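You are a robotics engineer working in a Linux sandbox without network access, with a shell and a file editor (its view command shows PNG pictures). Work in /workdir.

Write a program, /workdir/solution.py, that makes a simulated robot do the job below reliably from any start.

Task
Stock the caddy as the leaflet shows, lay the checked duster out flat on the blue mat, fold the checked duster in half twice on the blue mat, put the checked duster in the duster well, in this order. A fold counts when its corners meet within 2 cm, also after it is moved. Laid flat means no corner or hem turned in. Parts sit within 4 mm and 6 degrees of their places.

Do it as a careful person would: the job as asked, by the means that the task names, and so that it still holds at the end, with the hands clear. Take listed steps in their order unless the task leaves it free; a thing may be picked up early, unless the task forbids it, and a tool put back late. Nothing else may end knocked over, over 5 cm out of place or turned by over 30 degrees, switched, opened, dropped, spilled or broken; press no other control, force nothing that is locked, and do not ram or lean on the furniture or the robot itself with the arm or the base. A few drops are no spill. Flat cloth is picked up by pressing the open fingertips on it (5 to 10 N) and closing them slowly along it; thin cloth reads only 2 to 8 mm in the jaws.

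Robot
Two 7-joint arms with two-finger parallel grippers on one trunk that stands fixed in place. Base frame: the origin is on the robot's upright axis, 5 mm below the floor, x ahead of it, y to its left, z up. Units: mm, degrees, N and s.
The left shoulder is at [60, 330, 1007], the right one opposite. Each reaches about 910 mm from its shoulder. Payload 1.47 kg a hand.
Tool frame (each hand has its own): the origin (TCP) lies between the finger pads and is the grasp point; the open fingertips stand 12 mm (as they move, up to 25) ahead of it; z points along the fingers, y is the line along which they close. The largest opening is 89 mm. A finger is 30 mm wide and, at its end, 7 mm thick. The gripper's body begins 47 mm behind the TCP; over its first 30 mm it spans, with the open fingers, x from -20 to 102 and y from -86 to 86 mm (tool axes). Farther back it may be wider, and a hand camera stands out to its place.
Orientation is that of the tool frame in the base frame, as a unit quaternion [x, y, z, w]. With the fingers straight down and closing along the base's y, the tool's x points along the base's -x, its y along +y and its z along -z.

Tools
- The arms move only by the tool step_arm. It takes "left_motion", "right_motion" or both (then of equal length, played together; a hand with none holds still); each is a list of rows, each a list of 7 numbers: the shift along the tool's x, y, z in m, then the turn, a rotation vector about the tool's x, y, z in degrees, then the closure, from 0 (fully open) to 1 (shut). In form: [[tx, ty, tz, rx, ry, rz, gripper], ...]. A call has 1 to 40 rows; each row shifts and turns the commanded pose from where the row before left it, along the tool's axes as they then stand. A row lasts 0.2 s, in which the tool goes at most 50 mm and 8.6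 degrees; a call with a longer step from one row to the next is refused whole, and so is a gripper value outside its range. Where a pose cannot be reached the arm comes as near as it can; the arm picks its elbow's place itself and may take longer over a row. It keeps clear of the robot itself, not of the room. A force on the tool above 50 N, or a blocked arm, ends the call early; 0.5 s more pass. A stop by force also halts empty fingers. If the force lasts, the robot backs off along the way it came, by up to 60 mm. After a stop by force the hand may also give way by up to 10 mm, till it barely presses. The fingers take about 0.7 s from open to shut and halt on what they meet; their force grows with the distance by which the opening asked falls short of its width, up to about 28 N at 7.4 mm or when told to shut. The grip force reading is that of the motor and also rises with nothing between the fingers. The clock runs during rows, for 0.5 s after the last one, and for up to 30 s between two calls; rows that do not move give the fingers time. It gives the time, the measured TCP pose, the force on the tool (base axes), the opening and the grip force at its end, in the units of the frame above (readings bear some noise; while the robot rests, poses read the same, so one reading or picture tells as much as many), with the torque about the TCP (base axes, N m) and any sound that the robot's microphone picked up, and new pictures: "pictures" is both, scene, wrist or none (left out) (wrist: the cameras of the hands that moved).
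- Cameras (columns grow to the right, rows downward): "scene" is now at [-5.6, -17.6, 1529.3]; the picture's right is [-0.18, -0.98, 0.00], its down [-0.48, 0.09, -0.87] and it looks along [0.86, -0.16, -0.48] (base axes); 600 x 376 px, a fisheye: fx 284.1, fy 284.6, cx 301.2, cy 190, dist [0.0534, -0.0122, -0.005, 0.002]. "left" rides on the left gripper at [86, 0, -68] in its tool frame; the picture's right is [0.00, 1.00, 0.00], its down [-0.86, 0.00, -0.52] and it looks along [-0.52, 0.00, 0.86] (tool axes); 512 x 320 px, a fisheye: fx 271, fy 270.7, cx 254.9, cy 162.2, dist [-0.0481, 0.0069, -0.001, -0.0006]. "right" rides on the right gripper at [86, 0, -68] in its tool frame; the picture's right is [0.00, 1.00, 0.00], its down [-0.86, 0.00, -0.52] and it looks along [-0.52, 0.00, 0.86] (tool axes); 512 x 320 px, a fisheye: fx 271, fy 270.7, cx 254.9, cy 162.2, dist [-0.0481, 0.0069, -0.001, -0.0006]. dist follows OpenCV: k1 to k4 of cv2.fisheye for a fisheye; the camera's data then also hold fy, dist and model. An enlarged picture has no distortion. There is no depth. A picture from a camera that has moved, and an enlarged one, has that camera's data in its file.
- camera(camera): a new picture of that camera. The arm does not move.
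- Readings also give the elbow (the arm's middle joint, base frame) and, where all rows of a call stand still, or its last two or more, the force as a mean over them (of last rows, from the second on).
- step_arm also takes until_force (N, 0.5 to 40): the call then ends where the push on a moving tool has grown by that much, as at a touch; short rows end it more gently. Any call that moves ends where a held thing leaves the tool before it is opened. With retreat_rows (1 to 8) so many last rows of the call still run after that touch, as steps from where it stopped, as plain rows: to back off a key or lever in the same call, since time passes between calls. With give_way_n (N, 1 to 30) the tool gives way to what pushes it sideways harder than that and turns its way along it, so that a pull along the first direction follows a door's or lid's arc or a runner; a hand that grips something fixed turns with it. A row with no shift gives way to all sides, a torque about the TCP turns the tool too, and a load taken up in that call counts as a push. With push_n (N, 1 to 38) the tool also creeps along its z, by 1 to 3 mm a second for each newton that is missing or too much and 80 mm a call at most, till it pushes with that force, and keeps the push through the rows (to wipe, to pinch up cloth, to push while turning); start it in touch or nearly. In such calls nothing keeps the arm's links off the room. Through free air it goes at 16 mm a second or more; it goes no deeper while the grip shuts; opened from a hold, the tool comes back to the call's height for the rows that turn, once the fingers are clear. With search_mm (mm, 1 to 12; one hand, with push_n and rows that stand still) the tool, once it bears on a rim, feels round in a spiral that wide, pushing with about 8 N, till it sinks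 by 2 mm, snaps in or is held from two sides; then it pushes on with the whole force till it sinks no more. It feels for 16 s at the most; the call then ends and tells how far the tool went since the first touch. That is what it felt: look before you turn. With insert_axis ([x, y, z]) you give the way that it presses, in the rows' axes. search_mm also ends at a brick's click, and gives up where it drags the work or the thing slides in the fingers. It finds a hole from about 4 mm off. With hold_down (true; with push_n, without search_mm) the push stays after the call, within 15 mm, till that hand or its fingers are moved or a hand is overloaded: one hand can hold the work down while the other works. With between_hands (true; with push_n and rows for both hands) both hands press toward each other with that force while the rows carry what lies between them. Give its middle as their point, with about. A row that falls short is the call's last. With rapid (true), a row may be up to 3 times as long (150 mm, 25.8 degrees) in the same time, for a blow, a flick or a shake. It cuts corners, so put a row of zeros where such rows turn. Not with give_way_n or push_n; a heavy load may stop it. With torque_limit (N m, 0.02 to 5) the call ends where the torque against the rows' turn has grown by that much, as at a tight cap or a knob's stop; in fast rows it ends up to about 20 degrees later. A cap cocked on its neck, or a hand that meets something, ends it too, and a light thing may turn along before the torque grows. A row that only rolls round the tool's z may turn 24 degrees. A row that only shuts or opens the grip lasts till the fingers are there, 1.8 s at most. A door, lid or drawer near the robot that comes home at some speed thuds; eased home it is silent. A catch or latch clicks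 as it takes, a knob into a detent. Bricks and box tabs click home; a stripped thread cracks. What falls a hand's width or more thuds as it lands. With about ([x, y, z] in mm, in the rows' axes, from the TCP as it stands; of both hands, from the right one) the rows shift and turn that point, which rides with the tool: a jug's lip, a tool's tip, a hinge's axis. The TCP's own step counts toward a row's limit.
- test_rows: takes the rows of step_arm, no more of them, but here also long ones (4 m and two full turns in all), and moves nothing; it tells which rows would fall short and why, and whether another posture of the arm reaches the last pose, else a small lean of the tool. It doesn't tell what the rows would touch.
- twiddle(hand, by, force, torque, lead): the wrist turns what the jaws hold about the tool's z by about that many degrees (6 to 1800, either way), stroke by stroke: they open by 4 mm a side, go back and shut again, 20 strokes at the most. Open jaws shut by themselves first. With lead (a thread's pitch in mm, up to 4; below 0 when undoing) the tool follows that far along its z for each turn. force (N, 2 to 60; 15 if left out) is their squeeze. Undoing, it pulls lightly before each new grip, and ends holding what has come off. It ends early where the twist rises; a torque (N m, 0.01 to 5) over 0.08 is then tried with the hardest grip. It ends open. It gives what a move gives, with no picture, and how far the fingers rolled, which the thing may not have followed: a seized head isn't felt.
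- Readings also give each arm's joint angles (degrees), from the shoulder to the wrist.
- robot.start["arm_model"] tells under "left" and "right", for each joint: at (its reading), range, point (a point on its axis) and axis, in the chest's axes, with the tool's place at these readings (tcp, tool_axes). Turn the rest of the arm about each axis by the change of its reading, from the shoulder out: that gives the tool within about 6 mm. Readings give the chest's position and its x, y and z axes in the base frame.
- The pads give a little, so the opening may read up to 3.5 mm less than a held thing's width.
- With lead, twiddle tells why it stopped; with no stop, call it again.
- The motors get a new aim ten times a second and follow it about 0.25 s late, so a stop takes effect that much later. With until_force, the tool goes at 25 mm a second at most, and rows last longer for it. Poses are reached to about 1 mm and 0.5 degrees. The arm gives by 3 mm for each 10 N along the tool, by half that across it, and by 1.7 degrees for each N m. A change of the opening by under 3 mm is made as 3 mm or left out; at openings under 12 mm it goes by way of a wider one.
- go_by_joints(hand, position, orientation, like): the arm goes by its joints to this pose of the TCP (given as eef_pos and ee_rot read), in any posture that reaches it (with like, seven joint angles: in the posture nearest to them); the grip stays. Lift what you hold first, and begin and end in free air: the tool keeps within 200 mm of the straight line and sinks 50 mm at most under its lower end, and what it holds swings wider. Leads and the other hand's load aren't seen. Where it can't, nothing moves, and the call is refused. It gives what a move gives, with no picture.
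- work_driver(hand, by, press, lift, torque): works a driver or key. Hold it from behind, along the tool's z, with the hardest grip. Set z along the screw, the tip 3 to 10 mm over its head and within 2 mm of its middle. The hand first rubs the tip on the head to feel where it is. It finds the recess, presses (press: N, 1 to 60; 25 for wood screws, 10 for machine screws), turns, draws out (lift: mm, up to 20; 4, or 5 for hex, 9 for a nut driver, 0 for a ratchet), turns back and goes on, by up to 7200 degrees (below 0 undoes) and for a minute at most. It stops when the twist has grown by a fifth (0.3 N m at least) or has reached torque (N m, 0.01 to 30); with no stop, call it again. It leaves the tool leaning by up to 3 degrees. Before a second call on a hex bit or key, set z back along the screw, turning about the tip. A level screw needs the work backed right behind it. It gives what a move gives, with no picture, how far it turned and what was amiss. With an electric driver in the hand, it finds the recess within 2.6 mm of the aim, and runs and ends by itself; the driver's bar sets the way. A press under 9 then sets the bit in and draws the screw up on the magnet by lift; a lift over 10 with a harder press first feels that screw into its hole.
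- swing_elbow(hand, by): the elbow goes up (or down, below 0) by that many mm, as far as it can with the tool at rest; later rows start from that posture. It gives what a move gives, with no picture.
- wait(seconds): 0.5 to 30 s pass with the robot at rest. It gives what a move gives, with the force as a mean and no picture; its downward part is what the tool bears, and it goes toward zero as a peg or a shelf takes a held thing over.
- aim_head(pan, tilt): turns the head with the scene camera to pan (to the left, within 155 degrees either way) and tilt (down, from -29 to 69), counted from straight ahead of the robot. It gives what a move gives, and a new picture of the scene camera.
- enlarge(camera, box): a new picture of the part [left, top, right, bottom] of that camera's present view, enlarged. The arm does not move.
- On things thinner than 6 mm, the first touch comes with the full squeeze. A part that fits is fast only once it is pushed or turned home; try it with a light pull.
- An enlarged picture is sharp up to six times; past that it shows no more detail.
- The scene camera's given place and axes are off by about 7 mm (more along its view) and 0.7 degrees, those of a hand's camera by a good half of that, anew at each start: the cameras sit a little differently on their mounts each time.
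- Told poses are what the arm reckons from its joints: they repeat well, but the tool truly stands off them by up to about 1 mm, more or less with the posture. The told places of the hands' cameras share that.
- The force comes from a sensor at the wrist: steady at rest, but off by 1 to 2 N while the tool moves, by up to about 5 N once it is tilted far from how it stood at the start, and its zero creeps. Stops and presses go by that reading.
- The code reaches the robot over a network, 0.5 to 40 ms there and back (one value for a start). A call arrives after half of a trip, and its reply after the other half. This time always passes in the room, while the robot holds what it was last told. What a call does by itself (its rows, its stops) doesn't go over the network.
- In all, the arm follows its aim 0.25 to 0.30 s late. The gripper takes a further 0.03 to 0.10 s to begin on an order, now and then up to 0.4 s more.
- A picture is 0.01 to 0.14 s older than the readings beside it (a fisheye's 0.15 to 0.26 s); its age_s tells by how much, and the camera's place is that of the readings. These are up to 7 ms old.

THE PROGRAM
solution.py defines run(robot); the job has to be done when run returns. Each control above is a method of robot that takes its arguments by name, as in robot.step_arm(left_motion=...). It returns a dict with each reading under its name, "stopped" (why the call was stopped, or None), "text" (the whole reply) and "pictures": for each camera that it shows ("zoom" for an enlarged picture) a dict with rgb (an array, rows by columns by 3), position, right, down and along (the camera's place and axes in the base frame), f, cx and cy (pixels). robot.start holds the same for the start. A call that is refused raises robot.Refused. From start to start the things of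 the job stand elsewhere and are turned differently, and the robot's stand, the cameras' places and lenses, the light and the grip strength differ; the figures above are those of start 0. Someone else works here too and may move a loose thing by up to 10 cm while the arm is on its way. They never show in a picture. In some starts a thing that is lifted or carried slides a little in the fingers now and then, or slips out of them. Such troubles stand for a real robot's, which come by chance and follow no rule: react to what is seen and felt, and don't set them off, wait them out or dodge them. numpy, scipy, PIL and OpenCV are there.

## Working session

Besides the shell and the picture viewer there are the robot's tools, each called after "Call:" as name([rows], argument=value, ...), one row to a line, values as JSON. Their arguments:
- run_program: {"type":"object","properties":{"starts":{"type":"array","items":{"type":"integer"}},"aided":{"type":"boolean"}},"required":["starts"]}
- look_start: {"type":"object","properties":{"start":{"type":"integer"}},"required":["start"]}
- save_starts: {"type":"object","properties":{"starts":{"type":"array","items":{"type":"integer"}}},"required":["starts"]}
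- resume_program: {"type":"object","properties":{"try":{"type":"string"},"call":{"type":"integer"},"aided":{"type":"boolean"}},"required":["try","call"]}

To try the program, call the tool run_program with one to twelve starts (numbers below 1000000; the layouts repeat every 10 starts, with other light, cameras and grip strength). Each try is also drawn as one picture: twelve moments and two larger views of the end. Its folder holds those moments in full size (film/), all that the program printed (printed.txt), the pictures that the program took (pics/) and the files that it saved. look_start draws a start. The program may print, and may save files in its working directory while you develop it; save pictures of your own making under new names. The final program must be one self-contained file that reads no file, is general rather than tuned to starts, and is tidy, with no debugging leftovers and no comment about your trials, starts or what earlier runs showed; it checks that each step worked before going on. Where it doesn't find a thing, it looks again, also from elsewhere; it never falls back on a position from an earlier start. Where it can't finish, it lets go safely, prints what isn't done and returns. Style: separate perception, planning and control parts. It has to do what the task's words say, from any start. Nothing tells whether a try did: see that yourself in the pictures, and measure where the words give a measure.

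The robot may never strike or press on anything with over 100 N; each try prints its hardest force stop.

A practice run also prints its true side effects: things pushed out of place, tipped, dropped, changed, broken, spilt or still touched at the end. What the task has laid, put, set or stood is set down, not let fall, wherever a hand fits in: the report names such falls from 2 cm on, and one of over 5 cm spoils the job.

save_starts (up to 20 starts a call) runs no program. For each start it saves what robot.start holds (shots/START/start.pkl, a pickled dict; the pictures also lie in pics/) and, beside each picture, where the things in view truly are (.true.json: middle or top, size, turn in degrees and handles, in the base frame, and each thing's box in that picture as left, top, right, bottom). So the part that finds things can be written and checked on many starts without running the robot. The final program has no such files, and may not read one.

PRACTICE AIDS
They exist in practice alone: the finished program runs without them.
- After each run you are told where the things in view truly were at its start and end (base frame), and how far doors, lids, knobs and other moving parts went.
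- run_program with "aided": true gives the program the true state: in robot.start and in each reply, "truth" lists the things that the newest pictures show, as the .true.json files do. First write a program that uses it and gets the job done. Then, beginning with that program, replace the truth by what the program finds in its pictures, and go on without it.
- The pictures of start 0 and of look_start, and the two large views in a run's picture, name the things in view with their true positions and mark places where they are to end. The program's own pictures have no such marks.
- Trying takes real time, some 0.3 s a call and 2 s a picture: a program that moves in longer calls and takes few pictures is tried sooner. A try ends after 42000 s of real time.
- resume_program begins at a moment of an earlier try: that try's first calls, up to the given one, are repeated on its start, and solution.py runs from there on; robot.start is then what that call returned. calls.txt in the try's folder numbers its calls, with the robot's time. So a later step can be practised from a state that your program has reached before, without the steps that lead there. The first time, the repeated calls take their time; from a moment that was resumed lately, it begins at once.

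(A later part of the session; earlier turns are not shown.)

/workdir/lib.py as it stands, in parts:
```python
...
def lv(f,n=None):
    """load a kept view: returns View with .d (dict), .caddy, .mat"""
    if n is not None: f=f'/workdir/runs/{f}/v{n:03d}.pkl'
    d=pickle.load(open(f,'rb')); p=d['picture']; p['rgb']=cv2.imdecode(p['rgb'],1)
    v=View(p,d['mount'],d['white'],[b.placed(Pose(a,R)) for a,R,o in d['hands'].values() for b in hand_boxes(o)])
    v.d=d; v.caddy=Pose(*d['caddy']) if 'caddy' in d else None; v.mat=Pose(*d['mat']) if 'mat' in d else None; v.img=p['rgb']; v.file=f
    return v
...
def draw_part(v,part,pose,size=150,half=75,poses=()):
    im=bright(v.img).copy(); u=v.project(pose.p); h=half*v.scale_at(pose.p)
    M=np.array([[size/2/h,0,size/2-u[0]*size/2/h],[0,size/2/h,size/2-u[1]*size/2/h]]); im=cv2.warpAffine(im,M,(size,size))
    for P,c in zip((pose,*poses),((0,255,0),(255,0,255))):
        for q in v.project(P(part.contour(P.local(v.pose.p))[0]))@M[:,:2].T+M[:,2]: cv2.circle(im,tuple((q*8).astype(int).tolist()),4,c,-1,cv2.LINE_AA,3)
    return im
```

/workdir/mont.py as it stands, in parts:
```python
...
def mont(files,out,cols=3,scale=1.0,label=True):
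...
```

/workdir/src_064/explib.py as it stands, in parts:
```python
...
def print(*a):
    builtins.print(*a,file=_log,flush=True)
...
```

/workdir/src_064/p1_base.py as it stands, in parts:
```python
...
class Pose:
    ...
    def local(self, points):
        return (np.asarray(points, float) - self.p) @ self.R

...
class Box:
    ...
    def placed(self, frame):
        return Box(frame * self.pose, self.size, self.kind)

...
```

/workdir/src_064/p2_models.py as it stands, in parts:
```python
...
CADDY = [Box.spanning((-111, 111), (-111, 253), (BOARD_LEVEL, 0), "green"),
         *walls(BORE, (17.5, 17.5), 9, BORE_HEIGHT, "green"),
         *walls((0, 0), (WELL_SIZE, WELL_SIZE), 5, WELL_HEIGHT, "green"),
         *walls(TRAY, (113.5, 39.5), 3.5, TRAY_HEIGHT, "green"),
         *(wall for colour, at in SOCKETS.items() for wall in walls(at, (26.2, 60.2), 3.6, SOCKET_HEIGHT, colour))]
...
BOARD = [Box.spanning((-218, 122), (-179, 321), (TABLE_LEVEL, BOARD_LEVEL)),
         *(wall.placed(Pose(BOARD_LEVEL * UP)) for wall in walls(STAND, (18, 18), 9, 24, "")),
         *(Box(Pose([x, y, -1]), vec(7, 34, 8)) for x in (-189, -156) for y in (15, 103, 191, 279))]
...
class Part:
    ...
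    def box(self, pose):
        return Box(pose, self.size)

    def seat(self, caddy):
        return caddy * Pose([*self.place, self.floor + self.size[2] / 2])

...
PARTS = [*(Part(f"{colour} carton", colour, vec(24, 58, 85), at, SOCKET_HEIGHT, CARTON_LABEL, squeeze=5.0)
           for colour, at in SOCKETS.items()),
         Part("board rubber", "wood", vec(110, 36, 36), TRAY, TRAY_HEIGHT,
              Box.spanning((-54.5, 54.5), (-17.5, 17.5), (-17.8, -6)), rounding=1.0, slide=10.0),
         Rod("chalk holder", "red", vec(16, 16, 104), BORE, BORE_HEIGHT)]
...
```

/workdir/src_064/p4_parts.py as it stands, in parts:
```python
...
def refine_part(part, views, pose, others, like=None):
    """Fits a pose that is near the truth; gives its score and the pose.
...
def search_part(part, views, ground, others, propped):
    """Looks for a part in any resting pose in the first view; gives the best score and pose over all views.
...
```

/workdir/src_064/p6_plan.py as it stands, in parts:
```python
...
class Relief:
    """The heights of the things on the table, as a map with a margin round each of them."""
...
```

```bash
cd /workdir && sed -n 100,194p src/p2_models.py; cat src/p92_stock.py
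```

```text
    def lookalikes(self, pose):
        """The poses in which the part fills the same space."""
        return [pose * Pose(R=R) for R in QUARTER_TURNS if np.allclose(np.abs(R) @ self.size, self.size)]

    def ways_to_lie(self):
        """One turn for each shape that it can show at rest, with its length along x unless it stands."""
        shapes = {tuple(np.abs(R) @ self.size): R for R in QUARTER_TURNS}
        return [R for (x, y, _), R in shapes.items() if x >= y]


class Rod(Part):
    """The chalk holder: a round red body with a white stick of chalk at its upper end."""
    spins, floor = tuple(range(0, 360, 15)), 2.0
    profile = ((-52, 27, 38, 38.1, 52), (8, 8, 6.2, 4.9, 4.9))

    def contour(self, eye, marked=False):
        side = unit(np.cross(eye, UP))
        away = np.cross(side, UP) * np.sign(eye[2])
        heights = np.r_[np.arange(-48, 36, 4.0), 43, 46, 49]
        radii = np.interp(heights, *self.profile)
        points = [np.outer(heights, UP) + s * np.outer(radii, side) for s in (-1, 1)]
        directions = [np.tile(UP, (2 * len(heights), 1))]
        arc = np.radians(np.linspace(-55, 55, 7))
        for height, radius in ((51.5, 4.6), (37.3, -5), (-51.5, -7.7)):
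            points.append(height * UP + radius * (np.outer(np.cos(arc), away) + np.outer(np.sin(arc), side)))
            directions.append(np.outer(np.cos(arc), side) - np.outer(np.sin(arc), away))
        return np.vstack(points), np.vstack(directions)

    def skin(self, eye):
        points = np.vstack([8 * toward(heading(eye) + a) + np.outer(range(-48, 30, 4), UP) for a in (-35, 0, 35)])
        return points, np.ones(len(points)), np.ones(len(points))

    def usual_poses(self, caddy):
        return [self.seat(caddy), caddy * Pose([*STAND, BOARD_LEVEL + self.size[2] / 2])]

    def is_seated(self, pose, caddy):
        return norm(pose.p - self.seat(caddy).p) < 4 and pose.R[2, 2] > np.cos(np.radians(6))

    def lookalikes(self, pose):
        return [pose]

    def ways_to_lie(self):
        return [turn([0, angle, 0]) for angle in (0, 90, -90)]


CARTON_LABEL = Box.spanning((-12, 12), (-24.3, 24.3), (12.1, 35.9))
# In the order of the leaflet's steps; within a step the farther place comes first.
PARTS = [*(Part(f"{colour} carton", colour, vec(24, 58, 85), at, SOCKET_HEIGHT, CARTON_LABEL, squeeze=5.0)
           for colour, at in SOCKETS.items()),
         Part("board rubber", "wood", vec(110, 36, 36), TRAY, TRAY_HEIGHT,
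              Box.spanning((-54.5, 54.5), (-17.5, 17.5), (-17.8, -6)), rounding=1.0, slide=10.0),
         Rod("chalk holder", "red", vec(16, 16, 104), BORE, BORE_HEIGHT)]

# The side of the square duster as it lies loosely spread.
DUSTER_SIZE, CHECK_PITCH, CHECK_MARGIN = 285.0, 39.0, 25.0
MAX_OPENING = 89.0
CAMERA_PLACE = vec(86, 0, -68)


def leaflet_boxes(foot):
    """The room that the leaflet may take in the mat's frame, leaning back from x = foot."""
    return [Box.spanning((foot + (z - 15) / 2, 450), (-260, 330), (0, z)) for z in range(15, 271, 15)]


def fingertip_lead(opening):
    """How far the fingertips stand ahead of the TCP."""
    return float(np.interp(opening, (0, 25, 45, 70, 89), (25, 24.5, 22.5, 18, 12)))


def hand_boxes(opening):
    """A hand's shape in its tool frame."""
    tip, gap, boxes = fingertip_lead(opening), opening / 2, []
    for s in (-1, 1):
        boxes += [Box.spanning((-15, 15), (s * gap, s * (gap + 11)), (tip - 38, tip), "finger"),
                  Box(Pose([0, s * (gap + 22), tip - 62], turn([35 * s, 0, 0])), vec(26, 16, 52), "finger"),
                  Box.spanning((-8, 8), (0, s * (gap + 42)), (tip - 95, tip - 77))]
    return boxes + [Box.spanning((-23, 23), (-50, 50), (-90, -45)), Box.spanning((-38, 38), (-48, 48), (-250, -90)),
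                    Box.spanning((-56, -30), (-18, 18), (-117, -75)), Box.spanning((66, 107), (-18, 18), (-97, -57))]


@functools.lru_cache(maxsize=None)
def hand_points(opening):
    """Points all over a hand's surface in its tool frame, with some room round all but the fingers."""
    points = []
    for box in hand_boxes(opening):
        size, spacing = (box.size, 5) if box.kind == "finger" else (box.size + 10, 10)
        grid = np.array(list(itertools.product(*(np.linspace(-1, 1, int(s / spacing) + 2) for s in size))))
        points.append(box.pose(grid[np.abs(grid).max(1) == 1] * size / 2))
    return np.vstack(points)


# A nearly shut hand as balls (x, y, z, radius) in its tool frame.
HAND_BALLS = np.array([(0, 0, 5, 24), (0, -25, -45, 32), (0, 25, -45, 32), (0, 0, -90, 48), (0, 0, -140, 48),
                       (0, 0, -195, 48), (0, 0, -247, 52), (-43, 0, -96, 26), (86, 0, -77, 28)], float)
ARM_RADIUS = 52.0


# ======================================================================================
# The job: stocking the caddy
# ======================================================================================

OVER_ALL_PARTS, TRIES_PER_PART = 160, 9
TILE_PLACES = (70, -230, 370, -500)


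class Stocker:
    """Brings each part to its seat."""

    def __init__(self, site):
        self.site, self.arms, self.cameras = site, site.arms, site.cameras
        self.tiles = {}

    def stock(self):
        tries = dict.fromkeys(PARTS, 0)
        self.take_stock()
        while part := next((part for part in self.missing() if tries[part] < TRIES_PER_PART), None):
            tries[part] += 1
            try:
                self.bring(part)
            except Trouble:
                log("TROUBLE", traceback.format_exc().splitlines()[-1])  # DEV
                self.let_go()
            self.take_stock()

    def missing(self):
        poses = self.site.parts
        return [part for part in PARTS if part not in poses or not part.is_seated(poses[part], self.site.caddy)]

    def tile(self, y):
        if y not in self.tiles:
            DEV["tag"] = "tile"  # DEV
            self.tiles[y] = self.cameras.look("scene", self.site.caddy([-60, y, 20]), 280)
        return self.tiles[y]

    def take_stock(self):
        """Looks from the head where the caddy and all parts are now."""
        site = self.site
        self.arms.park(PARKED)
        self.tiles.clear()
        site.follow_caddy(self.tile(TILE_PLACES[0]))
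        for part in PARTS:
            self.look_for(part, ((self.tile(y), propped) for propped in (False, True) for y in TILE_PLACES))
        log("STOCK", DEV["n"], off_truth(site.caddy, "duster well"), " ".join(f"{p.colour}:{DEV['scores'][p]:.2f}{'S' * (p not in self.missing())}/{part_error(p, site.parts.get(p))}" for p in PARTS))  # DEV

    def look_for(self, part, searches):
        """Goes through the searches until one shows the part for sure, and notes its likeliest pose."""
        site, best = self.site, (LIKELY, None)
        for view, propped in searches:
            score, pose = self.find(part, [view], propped)
            if score > best[0] and view.within(view.project(part.box(pose).corners())).all():
                best = score, pose
                if score > SURE or part.is_seated(pose, site.caddy):
                    break
        site.parts.pop(part, None)
        if best[1]:
            site.parts[part] = best[1]
        DEV.setdefault("scores", {})[part] = best[0]  # DEV

    def find(self, part, views, propped):
        site = self.site
        hints = part.usual_poses(site.caddy) + [pose for known, pose in site.parts.items() if known is part]
        return find_part(part, views, hints, site.relief(without=part, margin=0), site.obstacles(without=part), propped)

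    def sweep(self):
        """Searches with the hands' cameras, which see behind what hides a part from the head."""
        for hand, spots in (("left", ((-150, 0), (50, 0), (50, 280), (-150, 280))), ("right", ((-150, -260), (30, -260)))):
            for spot in spots:
                place = self.site.caddy([*spot, 0])
                self.arms.travel({hand: tool_pose(place + [-40, 0, OVER_ALL_PARTS + 60], 0, (15, 0))}, settle=3)
                view = self.cameras.look(hand, place, 220)
                yield from ((view, propped) for propped in (False, True))
            self.arms.park(PARKED)

    def bring(self, part):
        """Moves a part to its seat, or to where it can be gripped better."""
        if part not in self.site.parts:
            self.look_for(part, self.sweep())
            self.arms.park(PARKED)
        if part not in self.site.parts:
            raise Trouble(f"the {part.name} is not to be seen")
        relief = self.site.relief(without=part, margin=0)
        transfer = self.inspect(part, relief)
        hold = self.pick(part, transfer)
        ends = transfer.pick, transfer.place
        level = carrying_height(transfer.hand, part, transfer.grasp, ends, relief)
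        self.arms.move({transfer.hand: [*(Pose(at_height(end.p, level), end.R) for end in ends),
                                        transfer.place.shifted((part.mouth + STRAIGHT_RISE) * UP)]}, speed=110, settle=3)
        self.put(part, transfer, hold, relief)
        self.site.parts[part] = transfer.goal

    def inspect(self, part, relief):
        """Looks at the part from two sides, one of them close above, and plans its transfer."""
        site, place, best = self.site, self.site.parts[part].p, (0.0, None)
        draft = plan_stocking(part, site.parts[part], site.caddy, relief)
        DEV["tag"] = "close"  # DEV
        hand, views = draft.hand, [self.cameras.look("scene", place, 130)]
        self.arms.closure[hand] = 0.0
        for spin in (0, -np.copysign(100, wrist_roll(hand, draft.pick))):
            yaw = tool_coordinates(hand, draft.pick)[3] + spin
            above = tool_pose(at_height(place, site.caddy.p[2] + OVER_ALL_PARTS), yaw)
            self.arms.travel({hand: [above.shifted(40 * UP), above]}, settle=3)
            DEV["tag"] = "above"  # DEV
            views.append(self.cameras.look(hand, place, 120))
            best = max(best, self.find(part, views[-2:], propped=bool(spin)), key=lambda found: found[0])
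            log("inspect", DEV["n"], part.name, best[0], part_error(part, best[1], True))  # DEV
            if best[0] > SURE:
                break
        if best[0] < LIKELY:
            raise Trouble(f"the {part.name} is not where it was")
        site.parts[part] = best[1]
        transfer = plan_stocking(part, best[1], site.caddy, relief)
        if transfer.hand != hand:
            self.arms.park(PARKED)
        return transfer

    def pick(self, part, transfer):
        """Grips the part and lifts it; gives its presumed pose in the tool's frame."""
        arms, hand, pose, width = self.arms, transfer.hand, transfer.pick, transfer.grasp.width
        log("pick", hand, width, transfer.grasp.tool([0, 0, fingertip_lead(width)]), tool_coordinates(hand, pose)[3:], tool_coordinates(hand, transfer.place)[3:], self.site.caddy.local(transfer.goal.p))  # DEV
        arms.closure[hand] = closure_for(width + PICK_SLACK)
        arms.move({hand: Pose(at_height(pose.p, self.site.caddy.p[2] + OVER_ALL_PARTS), pose.R)})
        arms.touch(hand, [within_reach(hand, pose.shifted(rise * UP)) for rise in (STRAIGHT_RISE, 0)], 4)
        log("   at", arms.pose(hand).p - pose.p, angle_between(arms.pose(hand).R, pose.R), arms.force(hand))  # DEV
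        if norm(arms.pose(hand).p - pose.p) > 4:
            raise Trouble("something is in the fingers' way")
        arms.grip({hand: width - part.squeeze}, rows=4)
        hold = transfer.grasp.tool.inverse().shifted(arms.pose(hand).local(pose.p) * (1, 0, 1))
        arms.move({hand: pose.shifted(STRAIGHT_RISE * UP)}, speed=45, settle=0)
        log("   held", arms.opening(hand), arms.state[f"{hand}_grip_force"], arms.force(hand))  # DEV
        if abs(arms.opening(hand) - width + 1) > 3.5:
            raise Trouble(f"the {part.name} is not between the fingers")
        return hold

    def put(self, part, transfer, hold, relief):
        """Sets the part down as it sits in the jaws by now; if it does not go home, it goes into the well."""
        arms, hand, width = self.arms, transfer.hand, transfer.grasp.width
        goal = transfer.place * transfer.grasp.tool.inverse()
        for attempt in range(3):
            sure, hold = self.check_hold(part, hand, hold)
            place = goal * hold.inverse()
            if not (sure and has_room(hand, place.shifted(2 * UP), width, RELEASE_SLACK, relief)):
                break
            above = within_reach(hand, place.shifted((part.mouth + 8) * UP))
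            arms.touch(hand, above, 5)
            if self.lower(hand, place, feel=attempt > 0):
                return self.release(hand)
            arms.move({hand: above.shifted(10 * UP)}, speed=45, settle=3)
        self.set_aside(hand, resting_place(hand, part, hold, width, self.site.caddy, relief))

    def check_hold(self, part, hand, hold):
        """Whether the hand's camera shows how the part sits, and its pose in the tool's frame: hold, unless it has slid."""
        tool = self.arms.pose(hand)
        DEV["tag"] = "held"  # DEV
        score, seen = held_part(part, self.cameras.look(hand, tool(hold.p), 85), tool, hold, self.site.obstacles(part))
        log("   hold", DEV["n"], score, seen([0, 0, -part.size[2] / 2]) - hold([0, 0, -part.size[2] / 2]), angle_between(seen.R, hold.R), "true", part_error(part, tool * hold, True), "seen", part_error(part, tool * seen))  # DEV
        return score > 0.45, seen if norm(part.box(seen).corners() - part.box(hold).corners()).max() > 2.5 else hold

    def lower(self, hand, place, feel):
        """Lowers the held part gently, and may feel for the opening; tells whether it got all the way down."""
        arms = self.arms
        for force, speed in ((4, 12), (8, 6)):
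            arms.touch(hand, place.shifted(-UP), force, speed)
            log("   lowered", arms.pose(hand).p - place.p, arms.force(hand), arms.state["stopped"] is not None)  # DEV
            if arms.pose(hand).p[2] <= place.p[2] + 4:
                return True
        if feel:
            arms.play({hand: arms.still(hand, 8)}, push_n=8, search_mm=4, insert_axis=(-arms.pose(hand).R[2]).tolist())
            log("   felt", arms.pose(hand).p - place.p, arms.force(hand), arms.state["text"].splitlines()[-1][:200])  # DEV
        return arms.pose(hand).p[2] <= place.p[2] + 6

    def set_aside(self, hand, place):
        level = self.site.caddy.p[2] + OVER_ALL_PARTS + 70
        self.arms.move({hand: [Pose(at_height(pose.p, level), pose.R) for pose in (self.arms.pose(hand), place)]}, speed=110)
        self.arms.touch(hand, within_reach(hand, place), 3)
        self.release(hand)

    def release(self, hand):
        arms = self.arms
        arms.grip({hand: arms.opening(hand) + RELEASE_SLACK + 1}, rows=3)
        arms.lift([hand], STRAIGHT_RISE, 45)
        arms.lift([hand], max(self.site.caddy.p[2] + OVER_ALL_PARTS + 20 - arms.pose(hand).p[2], 1), 150)

    def let_go(self):
        """Frees the hands after a mishap: what one still holds is put into the well."""
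        arms = self.arms
        for hand in HANDS:
            if arms.opening(hand) > MAX_OPENING * (1 - arms.closure[hand]) + 1.5:
                with contextlib.suppress(Trouble):
                    self.set_aside(hand, tool_pose(self.site.caddy([0, 0, 25]), tool_coordinates(hand, arms.pose(hand))[3]))
            if arms.pose(hand).p[2] < self.site.caddy.p[2] + OVER_ALL_PARTS:
                self.release(hand)
```

```bash
cd /workdir && for s in 60 68; do grep -E 'STOCK|rubber|TROUBLE|lowered' runs/054_start$s/log.txt | awk '/STOCKED/{exit}1' | tail -n 36 | head -16 | cut -c1-210; echo; done; sed -n 60,100p src/p2_models.py; cat tmp/fe.py | head -20
```

```text
c26 t40 STOCK 14 [-0.7 -0.2 -0.4  0.2] blue:0.93/1.1 pink:0.96/1.8 yellow:0.96/2.3 white:0.93/1.7 wood:0.95/2.2 red:0.85/0.9
c37 t75    lowered [0.4 0.2 0.2] [-0.8 -0.3  0.7] True
c44 t82 STOCK 20 [-0.7 -0.2 -0.4  0.2] blue:0.90S/1.6 pink:0.95/1.8 yellow:0.96/2.4 white:0.92/1.9 wood:0.95/2.1 red:0.86/0.9
c55 t107    lowered [-0.1 -0.   1. ] [-0.9  0.   2.9] False
c61 t116 STOCK 25 [-0.7 -0.2 -0.4  0.2] blue:0.87S/1.7 pink:0.98S/1.2 yellow:0.96/2.4 white:0.91/1.9 wood:0.94/2.1 red:0.85/0.9
c72 t143    lowered [ 0.4 -0.   0.3] [-1.   0.2  1.9] False
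c78 t151 STOCK 30 [-0.7 -0.2 -0.4  0.2] blue:0.87S/1.6 pink:0.91S/1.3 yellow:0.93S/1.0 white:0.91/1.8 wood:0.94/2.1 red:0.85/0.9
c89 t174    lowered [ 1.2 -0.  22.8] [-0.1  0.1  0.2] True
c90 t176    lowered [ 0.7  0.1 22.8] [-0.8  0.1  1.4] True
c94 t180    lowered [ 0.9 -0.4 22.6] [-0.6 -0.3  0.4] True
c95 t182    lowered [ 0.9 -0.1 22.6] [-0.8 -0.3  1.1] True
c102 t193 STOCK 36 [-0.7 -0.2 -0.4  0.2] blue:0.86S/1.6 pink:0.91S/1.3 yellow:0.94S/1.0 white:0.95S/1.0 wood:0.94/2.0 red:0.85/1.0
c105 t199 inspect 38 board rubber 0.96 [-1.2 -1.   0.9] yaw -0.3 tilt 2/0
c113 t221    lowered [ 0.1 -0.6 -0.1] [-0.1 -1.8  1.1] False
c118 t228 STOCK 40 [-0.7 -0.2 -0.4  0.2] blue:0.87S/1.6 pink:0.92S/1.5 yellow:0.95S/1.0 white:0.95S/1.0 wood:0.79/4.2(t4/0) red:0.85/0.9
c118 t228 TROUBLE <run_path>.Trouble: the board rubber cannot be gripped where it lies

c26 t39 STOCK 14 [ 0.8 -0.3 -0.2 -0.5] blue:0.95/0.8 pink:0.97/0.8 yellow:0.97/1.1 white:0.91/0.5 wood:0.95/0.9 red:0.89/0.5
c37 t76    lowered [ 0.6  0.3 -0.3] [ 0.6 -1.9 -0.2] False
c44 t84 STOCK 20 [ 0.8 -0.3 -0.2 -0.5] blue:0.87S/1.7 pink:0.98/0.8 yellow:0.97/1.1 white:0.89/0.5 wood:0.96/0.9 red:0.90/0.5
c55 t112    lowered [-0.1 -0.2 -0.6] [ 0.2 -0.7  0.3] False
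c61 t119 STOCK 25 [ 0.8 -0.3 -0.2 -0.5] blue:0.89S/1.7 pink:0.98S/1.4 yellow:0.97/1.1 white:0.91/0.5 wood:0.97/1.0 red:0.90/0.5
c72 t154    lowered [ 0.9  0.1 -1.1] [-0.1  0.3 -2. ] False
c78 t165 STOCK 29 [ 0.8 -0.3 -0.2 -0.5] blue:0.90S/1.8 pink:0.99S/1.4 yellow:0.91/1.0 white:0.91/0.6 wood:0.96/1.0 red:0.89/0.6
c89 t191    lowered [0.4 0.2 0.4] [ 0.1 -0.3 -0.1] True
c94 t198 STOCK 33 [ 0.8 -0.3 -0.2 -0.5] blue:0.89S/1.7 pink:0.88S/0.5 yellow:0.98S/0.4 white:0.91/0.4 wood:0.96/0.9 red:0.89/0.5
c105 t222    lowered [ 0.3  0.2 -0.6] [-0.3 -0.1 -0.1] False
c110 t229 STOCK 37 [ 0.8 -0.3 -0.2 -0.5] blue:0.90S/1.7 pink:0.88S/0.5 yellow:0.98S/0.4 white:0.71S/0.9 wood:0.97/1.0 red:0.90/0.5
c113 t237 inspect 39 board rubber 0.96 [ 0.7  0.3 -0.5] yaw 0.1 tilt 2/0
c121 t264    lowered [ 0.3 -0.4  2.1] [-0.1  0.  -0.5] True
c129 t272 STOCK 44 [ 0.8 -0.3 -0.2 -0.5] blue:0.89S/1.8 pink:0.88S/0.5 yellow:0.98S/0.4 white:0.73S/0.9 wood:0.70/7.3(t11/8) red:0.90/0.5
c132 t324 inspect 46 board rubber 0.92 [ 0.8  0.  -0.2] yaw 0.6 tilt 8/8
c140 t348    lowered [-0.   0.6  0.1] [ 0.3 -0.3  1.1] False

        return Box(pose, self.size)

    def seat(self, caddy):
        return caddy * Pose([*self.place, self.floor + self.size[2] / 2])

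    def usual_poses(self, caddy):
        """Where it is worth looking first, because walls hide much of the part there."""
        return [self.seat(caddy)]

    def is_seated(self, pose, caddy):
        offset = self.seat(caddy).inverse() * pose
        return norm(offset.p) < 3.5 and min(angle_between(offset.R, turn_z(spin)) for spin in self.spins) < 5

    def height(self, R):
        return float(np.abs(R[2]) @ self.size)

    def edges(self):
        return Box(Pose(), self.size - self.rounding).edge_points(4)

    def marked_edges(self):
        return [np.vstack(both) for both in zip(self.edges, self.mark.edge_points(4))]

    def faces(self):
        return Box(Pose(), self.size).face_points(4)

    def contour(self, eye, marked=False):
        """Points and directions of the edges that face the eye, with or without the mark's, in the part's frame."""
        points, directions = self.marked_edges if marked else self.edges
        seen = Box(Pose(), self.size - self.rounding).hit(eye, unit(points - eye)) > norm(points - eye) - 0.3
        return points[seen], directions[seen]

    def skin(self, eye):
        """Points on the faces that turn to the eye, their apparent areas, and a number for each face."""
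        points, normals = self.faces
        weights = np.sum(unit(eye - points) * normals, -1)
        return [column[weights > 0.12] for column in (points, weights, normals @ (1, 2, 3))]

    def lookalikes(self, pose):
import sys; sys.path.insert(0,'/workdir')
from lib import *
def sites():
    for s in range(50,60):
        r=f'040_start{s}'; f=sorted(glob.glob(f'/workdir/runs/{r}/v*.pkl'))[-1]; d=pickle.load(open(f,'rb'))
        caddy,mat=Pose(*d['caddy']),Pose(*d['mat'])
        foot=float([l for l in open(f'/workdir/runs/{r}/log.txt') if ' foot ' in l][0].split()[3])
        boxes=[b.placed(caddy) for b in CADDY+BOARD]+[p.box(p.seat(caddy)) for p in PARTS]+[b.placed(mat) for b in leaflet_boxes(foot)]
        yield s,caddy,mat,foot,Relief(mat,boxes)
if __name__=='__main__':
  for s,caddy,mat,foot,rel in sites():
    far=min(115,foot-40); left=float(np.clip(100-mat.p[1],100,215)); ym=left-142
    print(s,mat.p[:2].round(),round(mat.yaw),'foot',foot,'well in mat',mat.local(caddy.p)[:2].round(),end=' ')
    for near,fr in (HANDS,HANDS[::-1]):
        try:
            P=choose([pinch_options(near,mat([far-283,ym,0]),mat.R[:,1],34,rel),pinch_options(fr,mat([far-2,ym,0]),mat.R[:,1],34,rel)])
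            print('|',near,'near',[tool_coordinates(h,p.pose)[3:].round().astype(int).tolist() for h,p in P.items()],round(arm_gap(*P.values())),end=' ')
            st={h:[(p.point+z*UP+y*mat.R[:,1],p.yaw) for y,z in ((0,170),(-30,160),(30,60),(130,5))] for h,p in P.items()}
            plan_route(P,st,rel); print('ok',end=' ')
        except Trouble: print('X',end=' ')
```

```bash
cd /workdir && sed -n 95,260p src/p4_parts.py
```

```text
    return max(part.lookalikes(pose), key=lambda option: part_score(part, views, option, others) + preference(option))


def resting_turns(part, propped):
    """The turns in which the part may lie: about level, or propped up at any angle."""
    if propped:
        tilts = [(a, b) for a in range(-45, 46, 15) for b in range(-45, 46, 15) if 15 < np.hypot(a, b) < 55]
        return [turn_z(yaw) @ turn([*tilt, 0]) @ R for R in part.ways_to_lie() for yaw in range(0, 180, 12) for tilt in tilts]
    level, uneven = [(0, 0)], [(0, 0), (0, -12), (0, 12), (-14, 0), (14, 0)]
    return [turn_z(yaw) @ turn([*tilt, 0]) @ R for R in part.ways_to_lie() for yaw in np.arange(0, 180, 7.5)
            for tilt in (level if part.height(R) > part.size.min() + 1 else uneven)]


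def edge_layers(view, shrink):
    """How strongly the shrunken picture shows an edge, in one layer for every 15 degrees of its normal."""
    picture = np.log(cv2.resize(view.rgb, None, fx=shrink, fy=shrink, interpolation=cv2.INTER_AREA) + 15)
    across, down = (cv2.Sobel(picture, cv2.CV_32F, *order) for order in ((1, 0), (0, 1)))
    slopes = np.array([norm(across * c + down * s) for c, s, _ in map(toward, range(0, 180, 15))], np.float32)
    strength = np.clip(2 * (slopes - 1.5 * np.roll(slopes, 6, 0)), 0, 1)
    return (ndimage.maximum_filter(strength, (1, 3, 3)) * 2 + strength) / 3


def sightings(part, view, ground, turns):
    """Slides the part's shape over the view in each of the turns; gives (score, turn, pixel), the best first."""
    level = ground.level + 25
    shrink = 0.6 / float(view.scale_at(view.on_level(view.centre, level)))
    colour = cv2.resize(view.likeness(part.colour), None, fx=shrink, fy=shrink, interpolation=cv2.INTER_AREA)
    colour *= ground.bears(view.on_level(np.indices(colour.shape[::-1]).T / shrink, ground.level))
    tile, border, found = 56, 70, []
    layers = np.pad([*edge_layers(view, shrink), colour], ((0, 0), (border, border + tile), (border, border + tile)))
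    tiles = np.lib.stride_tricks.sliding_window_view(layers, (tile, tile), axis=(1, 2))

    def mean_over(layer, offsets):
        cells = np.rint(np.clip(offsets * shrink, -border, border)).astype(int) + border + corner
        return tiles[layer, cells[:, 1], cells[:, 0]].mean(0)

    for corner in map(np.array, itertools.product(range(0, colour.shape[1], tile), range(0, colour.shape[0], tile))):
        if mean_over(-1, np.zeros((1, 2))).sum() < 25:
            continue
        pixel = (corner + tile / 2) / shrink
        middle = view.on_level(pixel, level)
        for R in turns:
            pose = Pose(middle, R)
            points, directions = (a[::2] for a in part.contour(pose.local(view.pose.p)))
            pixels, normals = edge_normals(view, pose(points), directions @ R.T)
            edges = mean_over(np.rint(np.arctan2(normals[:, 1], normals[:, 0]) * 12 / np.pi).astype(int) % 12, pixels - pixel)
            skin = part.skin(pose.local(view.pose.p))[0]
            fill = mean_over(-1, view.project(pose(skin[::len(skin) // 23 + 1])) - pixel)
            _, score, _, place = cv2.minMaxLoc(edges * np.minimum(fill, 0.75))
            found.append((score, R, (corner + place + 0.5) / shrink - 0.5))
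    return sorted(found, key=lambda sighting: -sighting[0])


def gaps_below(part, pose, ground):
    """How far each half of the part hovers above the ground. Its outermost 3.5 mm are not counted."""
    core = pose(part.faces[0] * (1 - 7 / part.size))
    lengthwise = pose.R[:, (part.size * (1 - np.abs(pose.R[2]))).argmax()]
    return [ground.clearance(core[side * (core - pose.p) @ lengthwise >= 0]) - 3.5 for side in (1, -1)]


def settled(part, view, pixel, R, ground):
    """The pose with this turn that lies as far along a pixel's line of sight as the ground lets it."""
    poses = [Pose(view.on_level(pixel, ground.level + part.height(R) / 2 + rise), R) for rise in range(110)]
    return next((pose for pose in poses if min(gaps_below(part, pose, ground)) > -0.5), poses[0])


def resting_guesses(part, view, ground, propped, count=10):
    """The likeliest distinct poses."""
    kept = []
    for _, R, pixel in sightings(part, view, ground, resting_turns(part, propped)):
        shape = R * part.size @ R.T + 20 * isinstance(part, Rod) * np.outer(R[:, 2], UP)
        if all(norm(pixel - other) > 8 or np.abs(shape - known).max() > 14 for other, known, _ in kept):
            kept.append((pixel, shape, R))
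        if len(kept) == count:
            break
    return [settled(part, view, pixel, R, ground) for pixel, _, R in kept]


def refine_part(part, views, pose, others, like=None):
    """Fits a pose that is near the truth; gives its score and the pose.

    One view alone leaves the height as it is, and leaves a level part level.
    """
    others = [box for box in others if box.distance(pose.p) < 160]
    tilt = 0.7 if len(views) == 1 and np.abs(pose.R[2]).max() > 0.995 else 4
    prior = (4, 4, 0.2 if len(views) == 1 else 3, tilt, tilt, 4)

    def around(start):
        return lambda x: Pose(start.p + x[:3], turn(x[3:]) @ start.R)

    if like is None:
        pose = fit_part(part, views, around(pose), prior, others, (5, 3), marked=False)
    pose = fit_part(part, views, around(right_way_up(part, views, pose, others, like)), prior, others, (4, 3, 2, 1))
    return part_score(part, views, pose, others), pose


def polish_part(part, views, found, others):
    """Improves a score and pose by fitting anew from poses all round it."""
    for _ in range(3):
        pose = found[1]
        starts = [pose * Pose(R=turn(step * axis)) for step in (-7, 7) for axis in np.eye(3)]
        starts += [pose.shifted(7 * toward(angle)) for angle in range(0, 360, 90)]
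        if len(views) > 1:
            starts += [pose.shifted(step * unit(pose.p - views[0].pose.p)) for step in (-21, -14, -7, 7, 14, 21)]
        best = best_of(refine_part(part, views, start, others, like=pose) for start in starts)
        if best[0] < found[0] + 0.02:
            break
        found = best
    return found


def search_part(part, views, ground, others, propped):
    """Looks for a part in any resting pose in the first view; gives the best score and pose over all views.

    It counts against a pose if the part would not be borne at both ends, or would be perched on something.
    """
    def weighed(score, pose):
        unborne = np.abs(gaps_below(part, pose, ground)).max() - 3
        perched = pose.p[2] - part.height(pose.R) / 2 - ground.level + TABLE_LEVEL
        return score - 0.01 * np.clip(unborne, 0, 12) - 0.01 * np.clip(perched + 3, 0, 7), pose

    def resettled(pose):
        return refine_part(part, views, settled(part, views[0], views[0].project(pose.p), pose.R, ground), others, like=pose)

    results = [refine_part(part, views, guess, others) for guess in resting_guesses(part, views[0], ground, propped)]
    for found in sorted(results, key=lambda result: -result[0])[:3]:
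        if found[0] > 0.3 and best_of(weighed(*result) for result in results)[0] < 0.87:
            found = polish_part(part, views, found, others)
            results += [found, resettled(found[1])]
    return best_of(weighed(*result) for result in results)


def find_part(part, views, hints, ground, others, propped=False):
    """A part's score and pose: at one of the hinted poses if the views bear that out, else wherever it is found."""
    best = best_of(refine_part(part, views, hint, others, like=hint) for hint in hints)
    if len(views) > 1 and best[1]:
        best = polish_part(part, views, best, others)
    for first in range(len(views)):
        if best[0] < SURE:
            score, pose = search_part(part, views[first:] + views[:first], ground, others, propped)
            best = (score, pose) if score > best[0] + 0.03 else best
    return best


def held_part(part, view, tool, hold, others):
    """A part's score and its pose in the tool's frame: hold, unless a slip along the pads fits clearly better."""
    def fitted(slip):
        def pose_of(x):
            return tool * Pose(x[:3] + [slip[0], 0, slip[1]], turn(x[3:] + [0, slip[2], 0])) * hold

        return fit_part(part, [view], pose_of, prior, others, (4, 2.5, 1.5, 1, 0.7))

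    best = part_score(part, [view], tool * hold, others), hold
    if isinstance(part, Rod):
        prior, slips = (0.05, 0.3, 4, 0.2, 0.05, 0.2), [(0, along, 0) for along in range(-14, 43, 4)]
    else:
        prior, slips = (2, 0.3, 3, 0.2, 1, 0.2), itertools.product(range(-14, 15, 7), range(-7, 43, 7), range(-30, 31, 10))
    for slip in sorted(slips, key=lambda slip: norm(slip * vec(1, 0.3, 0.8))):
        if best[0] > 0.85:
            break
        pose = fitted(slip)
        score = part_score(part, [view], pose, others)
        if score > best[0] + 0.05:
            best = score, tool.inverse() * pose
    return best
```

```bash
cd /workdir && grep -E 'STOCK ' runs/054_start68/log.txt | tail -3 | cut -c1-200; cat > tmp/t.py <<'E'
import sys; sys.path.insert(0,'/workdir')
from lib import *
ims=[]
for r,n in (('054_start60',40),('054_start68',int(sys.argv[1]))):
    v=lv(r,n); P=PARTS[4]; others=[b.placed(v.caddy) for b in CADDY+BOARD]+[p.box(p.seat(v.caddy)) for p in PARTS[:4]]
    s,p=refine_part(P,[v],P.seat(v.caddy),others,like=P.seat(v.caddy)); rel=Relief(v.mat,others,0)
    s2,p2=search_part(P,[v],rel,others,False); print(v.d['tag'],s,P.seat(v.caddy).local(p.p),s2,P.seat(v.caddy).local(p2.p),p2.R[2])
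    ims+=[draw_part(v,P,p,330),draw_part(v,P,p2,330)]
mont(ims,'/workdir/tmp/a.png',4)
E
python3 tmp/t.py $(grep -E 'STOCK ' runs/054_start68/log.txt | tail -1 | awk '{print $4}'); sed -n 1,60p src/p4_parts.py; grep -h 'STOCK ' runs/054*/log.txt runs/040*/log.txt | grep -o 'wood:[0-9.]*S' | sort | uniq -c
```

```text
c180 t532 STOCK 62 [ 0.8 -0.3 -0.2 -0.5] blue:0.89S/1.7 pink:0.89S/0.5 yellow:0.98S/0.4 white:0.72S/0.9 wood:0.83/4.1(t4/0) red:0.89/0.5
c182 t546 STOCK 63 [ 0.8 -0.3 -0.2 -0.5] blue:0.89S/1.7 pink:0.88S/0.5 yellow:0.98S/0.4 white:0.72S/0.8 wood:0.82/4.0(t4/0) red:0.90/0.5
c198 t583 STOCK 67 [ 0.8 -0.3 -0.2 -0.5] blue:0.89S/1.6 pink:0.88S/0.5 yellow:0.98S/1.2 white:0.72S/0.7 wood:0.80/4.1(t4/0) red:0.86S/1.0
tile 0.7194215777791133 [-0.78 -0.02  0.02] 0.7899907920892543 [-3.28 -1.79  1.9 ] [0.   0.06 1.  ]
tile 0.6474891922424025 [-0.86  0.05  0.01] 0.7721209574045093 [ 0.61 -1.07  0.02] [-0.04 -0.07  1.  ]

# ======================================================================================
# Perception: the parts
# ======================================================================================

SURE, LIKELY = 0.76, 0.55


def best_of(results):
    """The best of some (score, pose) pairs."""
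    return max([(0.0, None), *results], key=lambda result: result[0])


def seen_edges(part, view, pose, others, marked=True):
    """The points of the part's edges that the view shows (in the part's frame), their pixels and the normals there."""
    points, directions = part.contour(pose.local(view.pose.p), marked)
    seen = view.sees(pose(points), others)
    return points[seen], *edge_normals(view, pose(points[seen]), directions[seen] @ pose.R.T)


def fit_part(part, views, pose_of, prior, others, reaches, marked=True):
    """Fits pose_of(x) to the edges in the views, searching within each of reaches (mm) in turn."""
    x = np.zeros(len(prior))
    for reach in reaches:
        pose, marks = pose_of(x), []
        for view in views:
            points, pixels, normals = seen_edges(part, view, pose, others, marked)
            scale = view.scale_at(pose.p)
            found, contrast = find_edges(view, pixels, normals, max(2.0, reach * scale))
            clear = contrast > 0.015
            marks.append((view, points[clear], found[clear], normals[clear] / np.sqrt(scale)))

        def misses(y):
            moved = pose_of(y)
            return np.concatenate([np.sum((v.project(moved(p)) - f) * n, -1) for v, p, f, n in marks])

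        x = solve(misses, x, prior, max(1.2, reach), rounds=2)
    return pose_of(x)


def colour_match(part, view, pose, others):
    """How much of the part's skin shows its colour, and (area, darkness) of its mark on each face that shows it.

    Faces seen at a flat angle count little, because they mirror their surroundings.
    """
    local, weights, faces = part.skin(pose.local(view.pose.p))
    weights = weights * np.interp(weights, (0.3, 0.65), (0.05, 1)) * view.sees(pose(local), others)
    pixels = view.project(pose(local))
    marked = part.mark.distance(local) < 1 if part.mark else np.zeros(len(local), bool)
    if weights[~marked].sum() < 8:
        return 0.0, []
    value, marks = sample(view.value, pixels), []
    for face in np.unique(faces):
        on, off = ((faces == face) & (weights > 0) & side for side in (marked, ~marked))
        if min(on.sum(), off.sum()) > 12:
            marks.append((weights[on].sum(), 1 - np.percentile(value[on], 40) / (np.median(value[off]) + 1)))
    return np.average(sample(view.likeness(part.colour), pixels), weights=weights * ~marked), marks


def colour_score(part, views, pose, others):
      1 wood:0.78S
      1 wood:0.81S
      3 wood:0.82S
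      1 wood:0.83S
      2 wood:0.84S
      7 wood:0.85S
      4 wood:0.86S
      8 wood:0.87S
      6 wood:0.88S
      1 wood:0.89S
      1 wood:0.90S
      1 wood:0.91S
```

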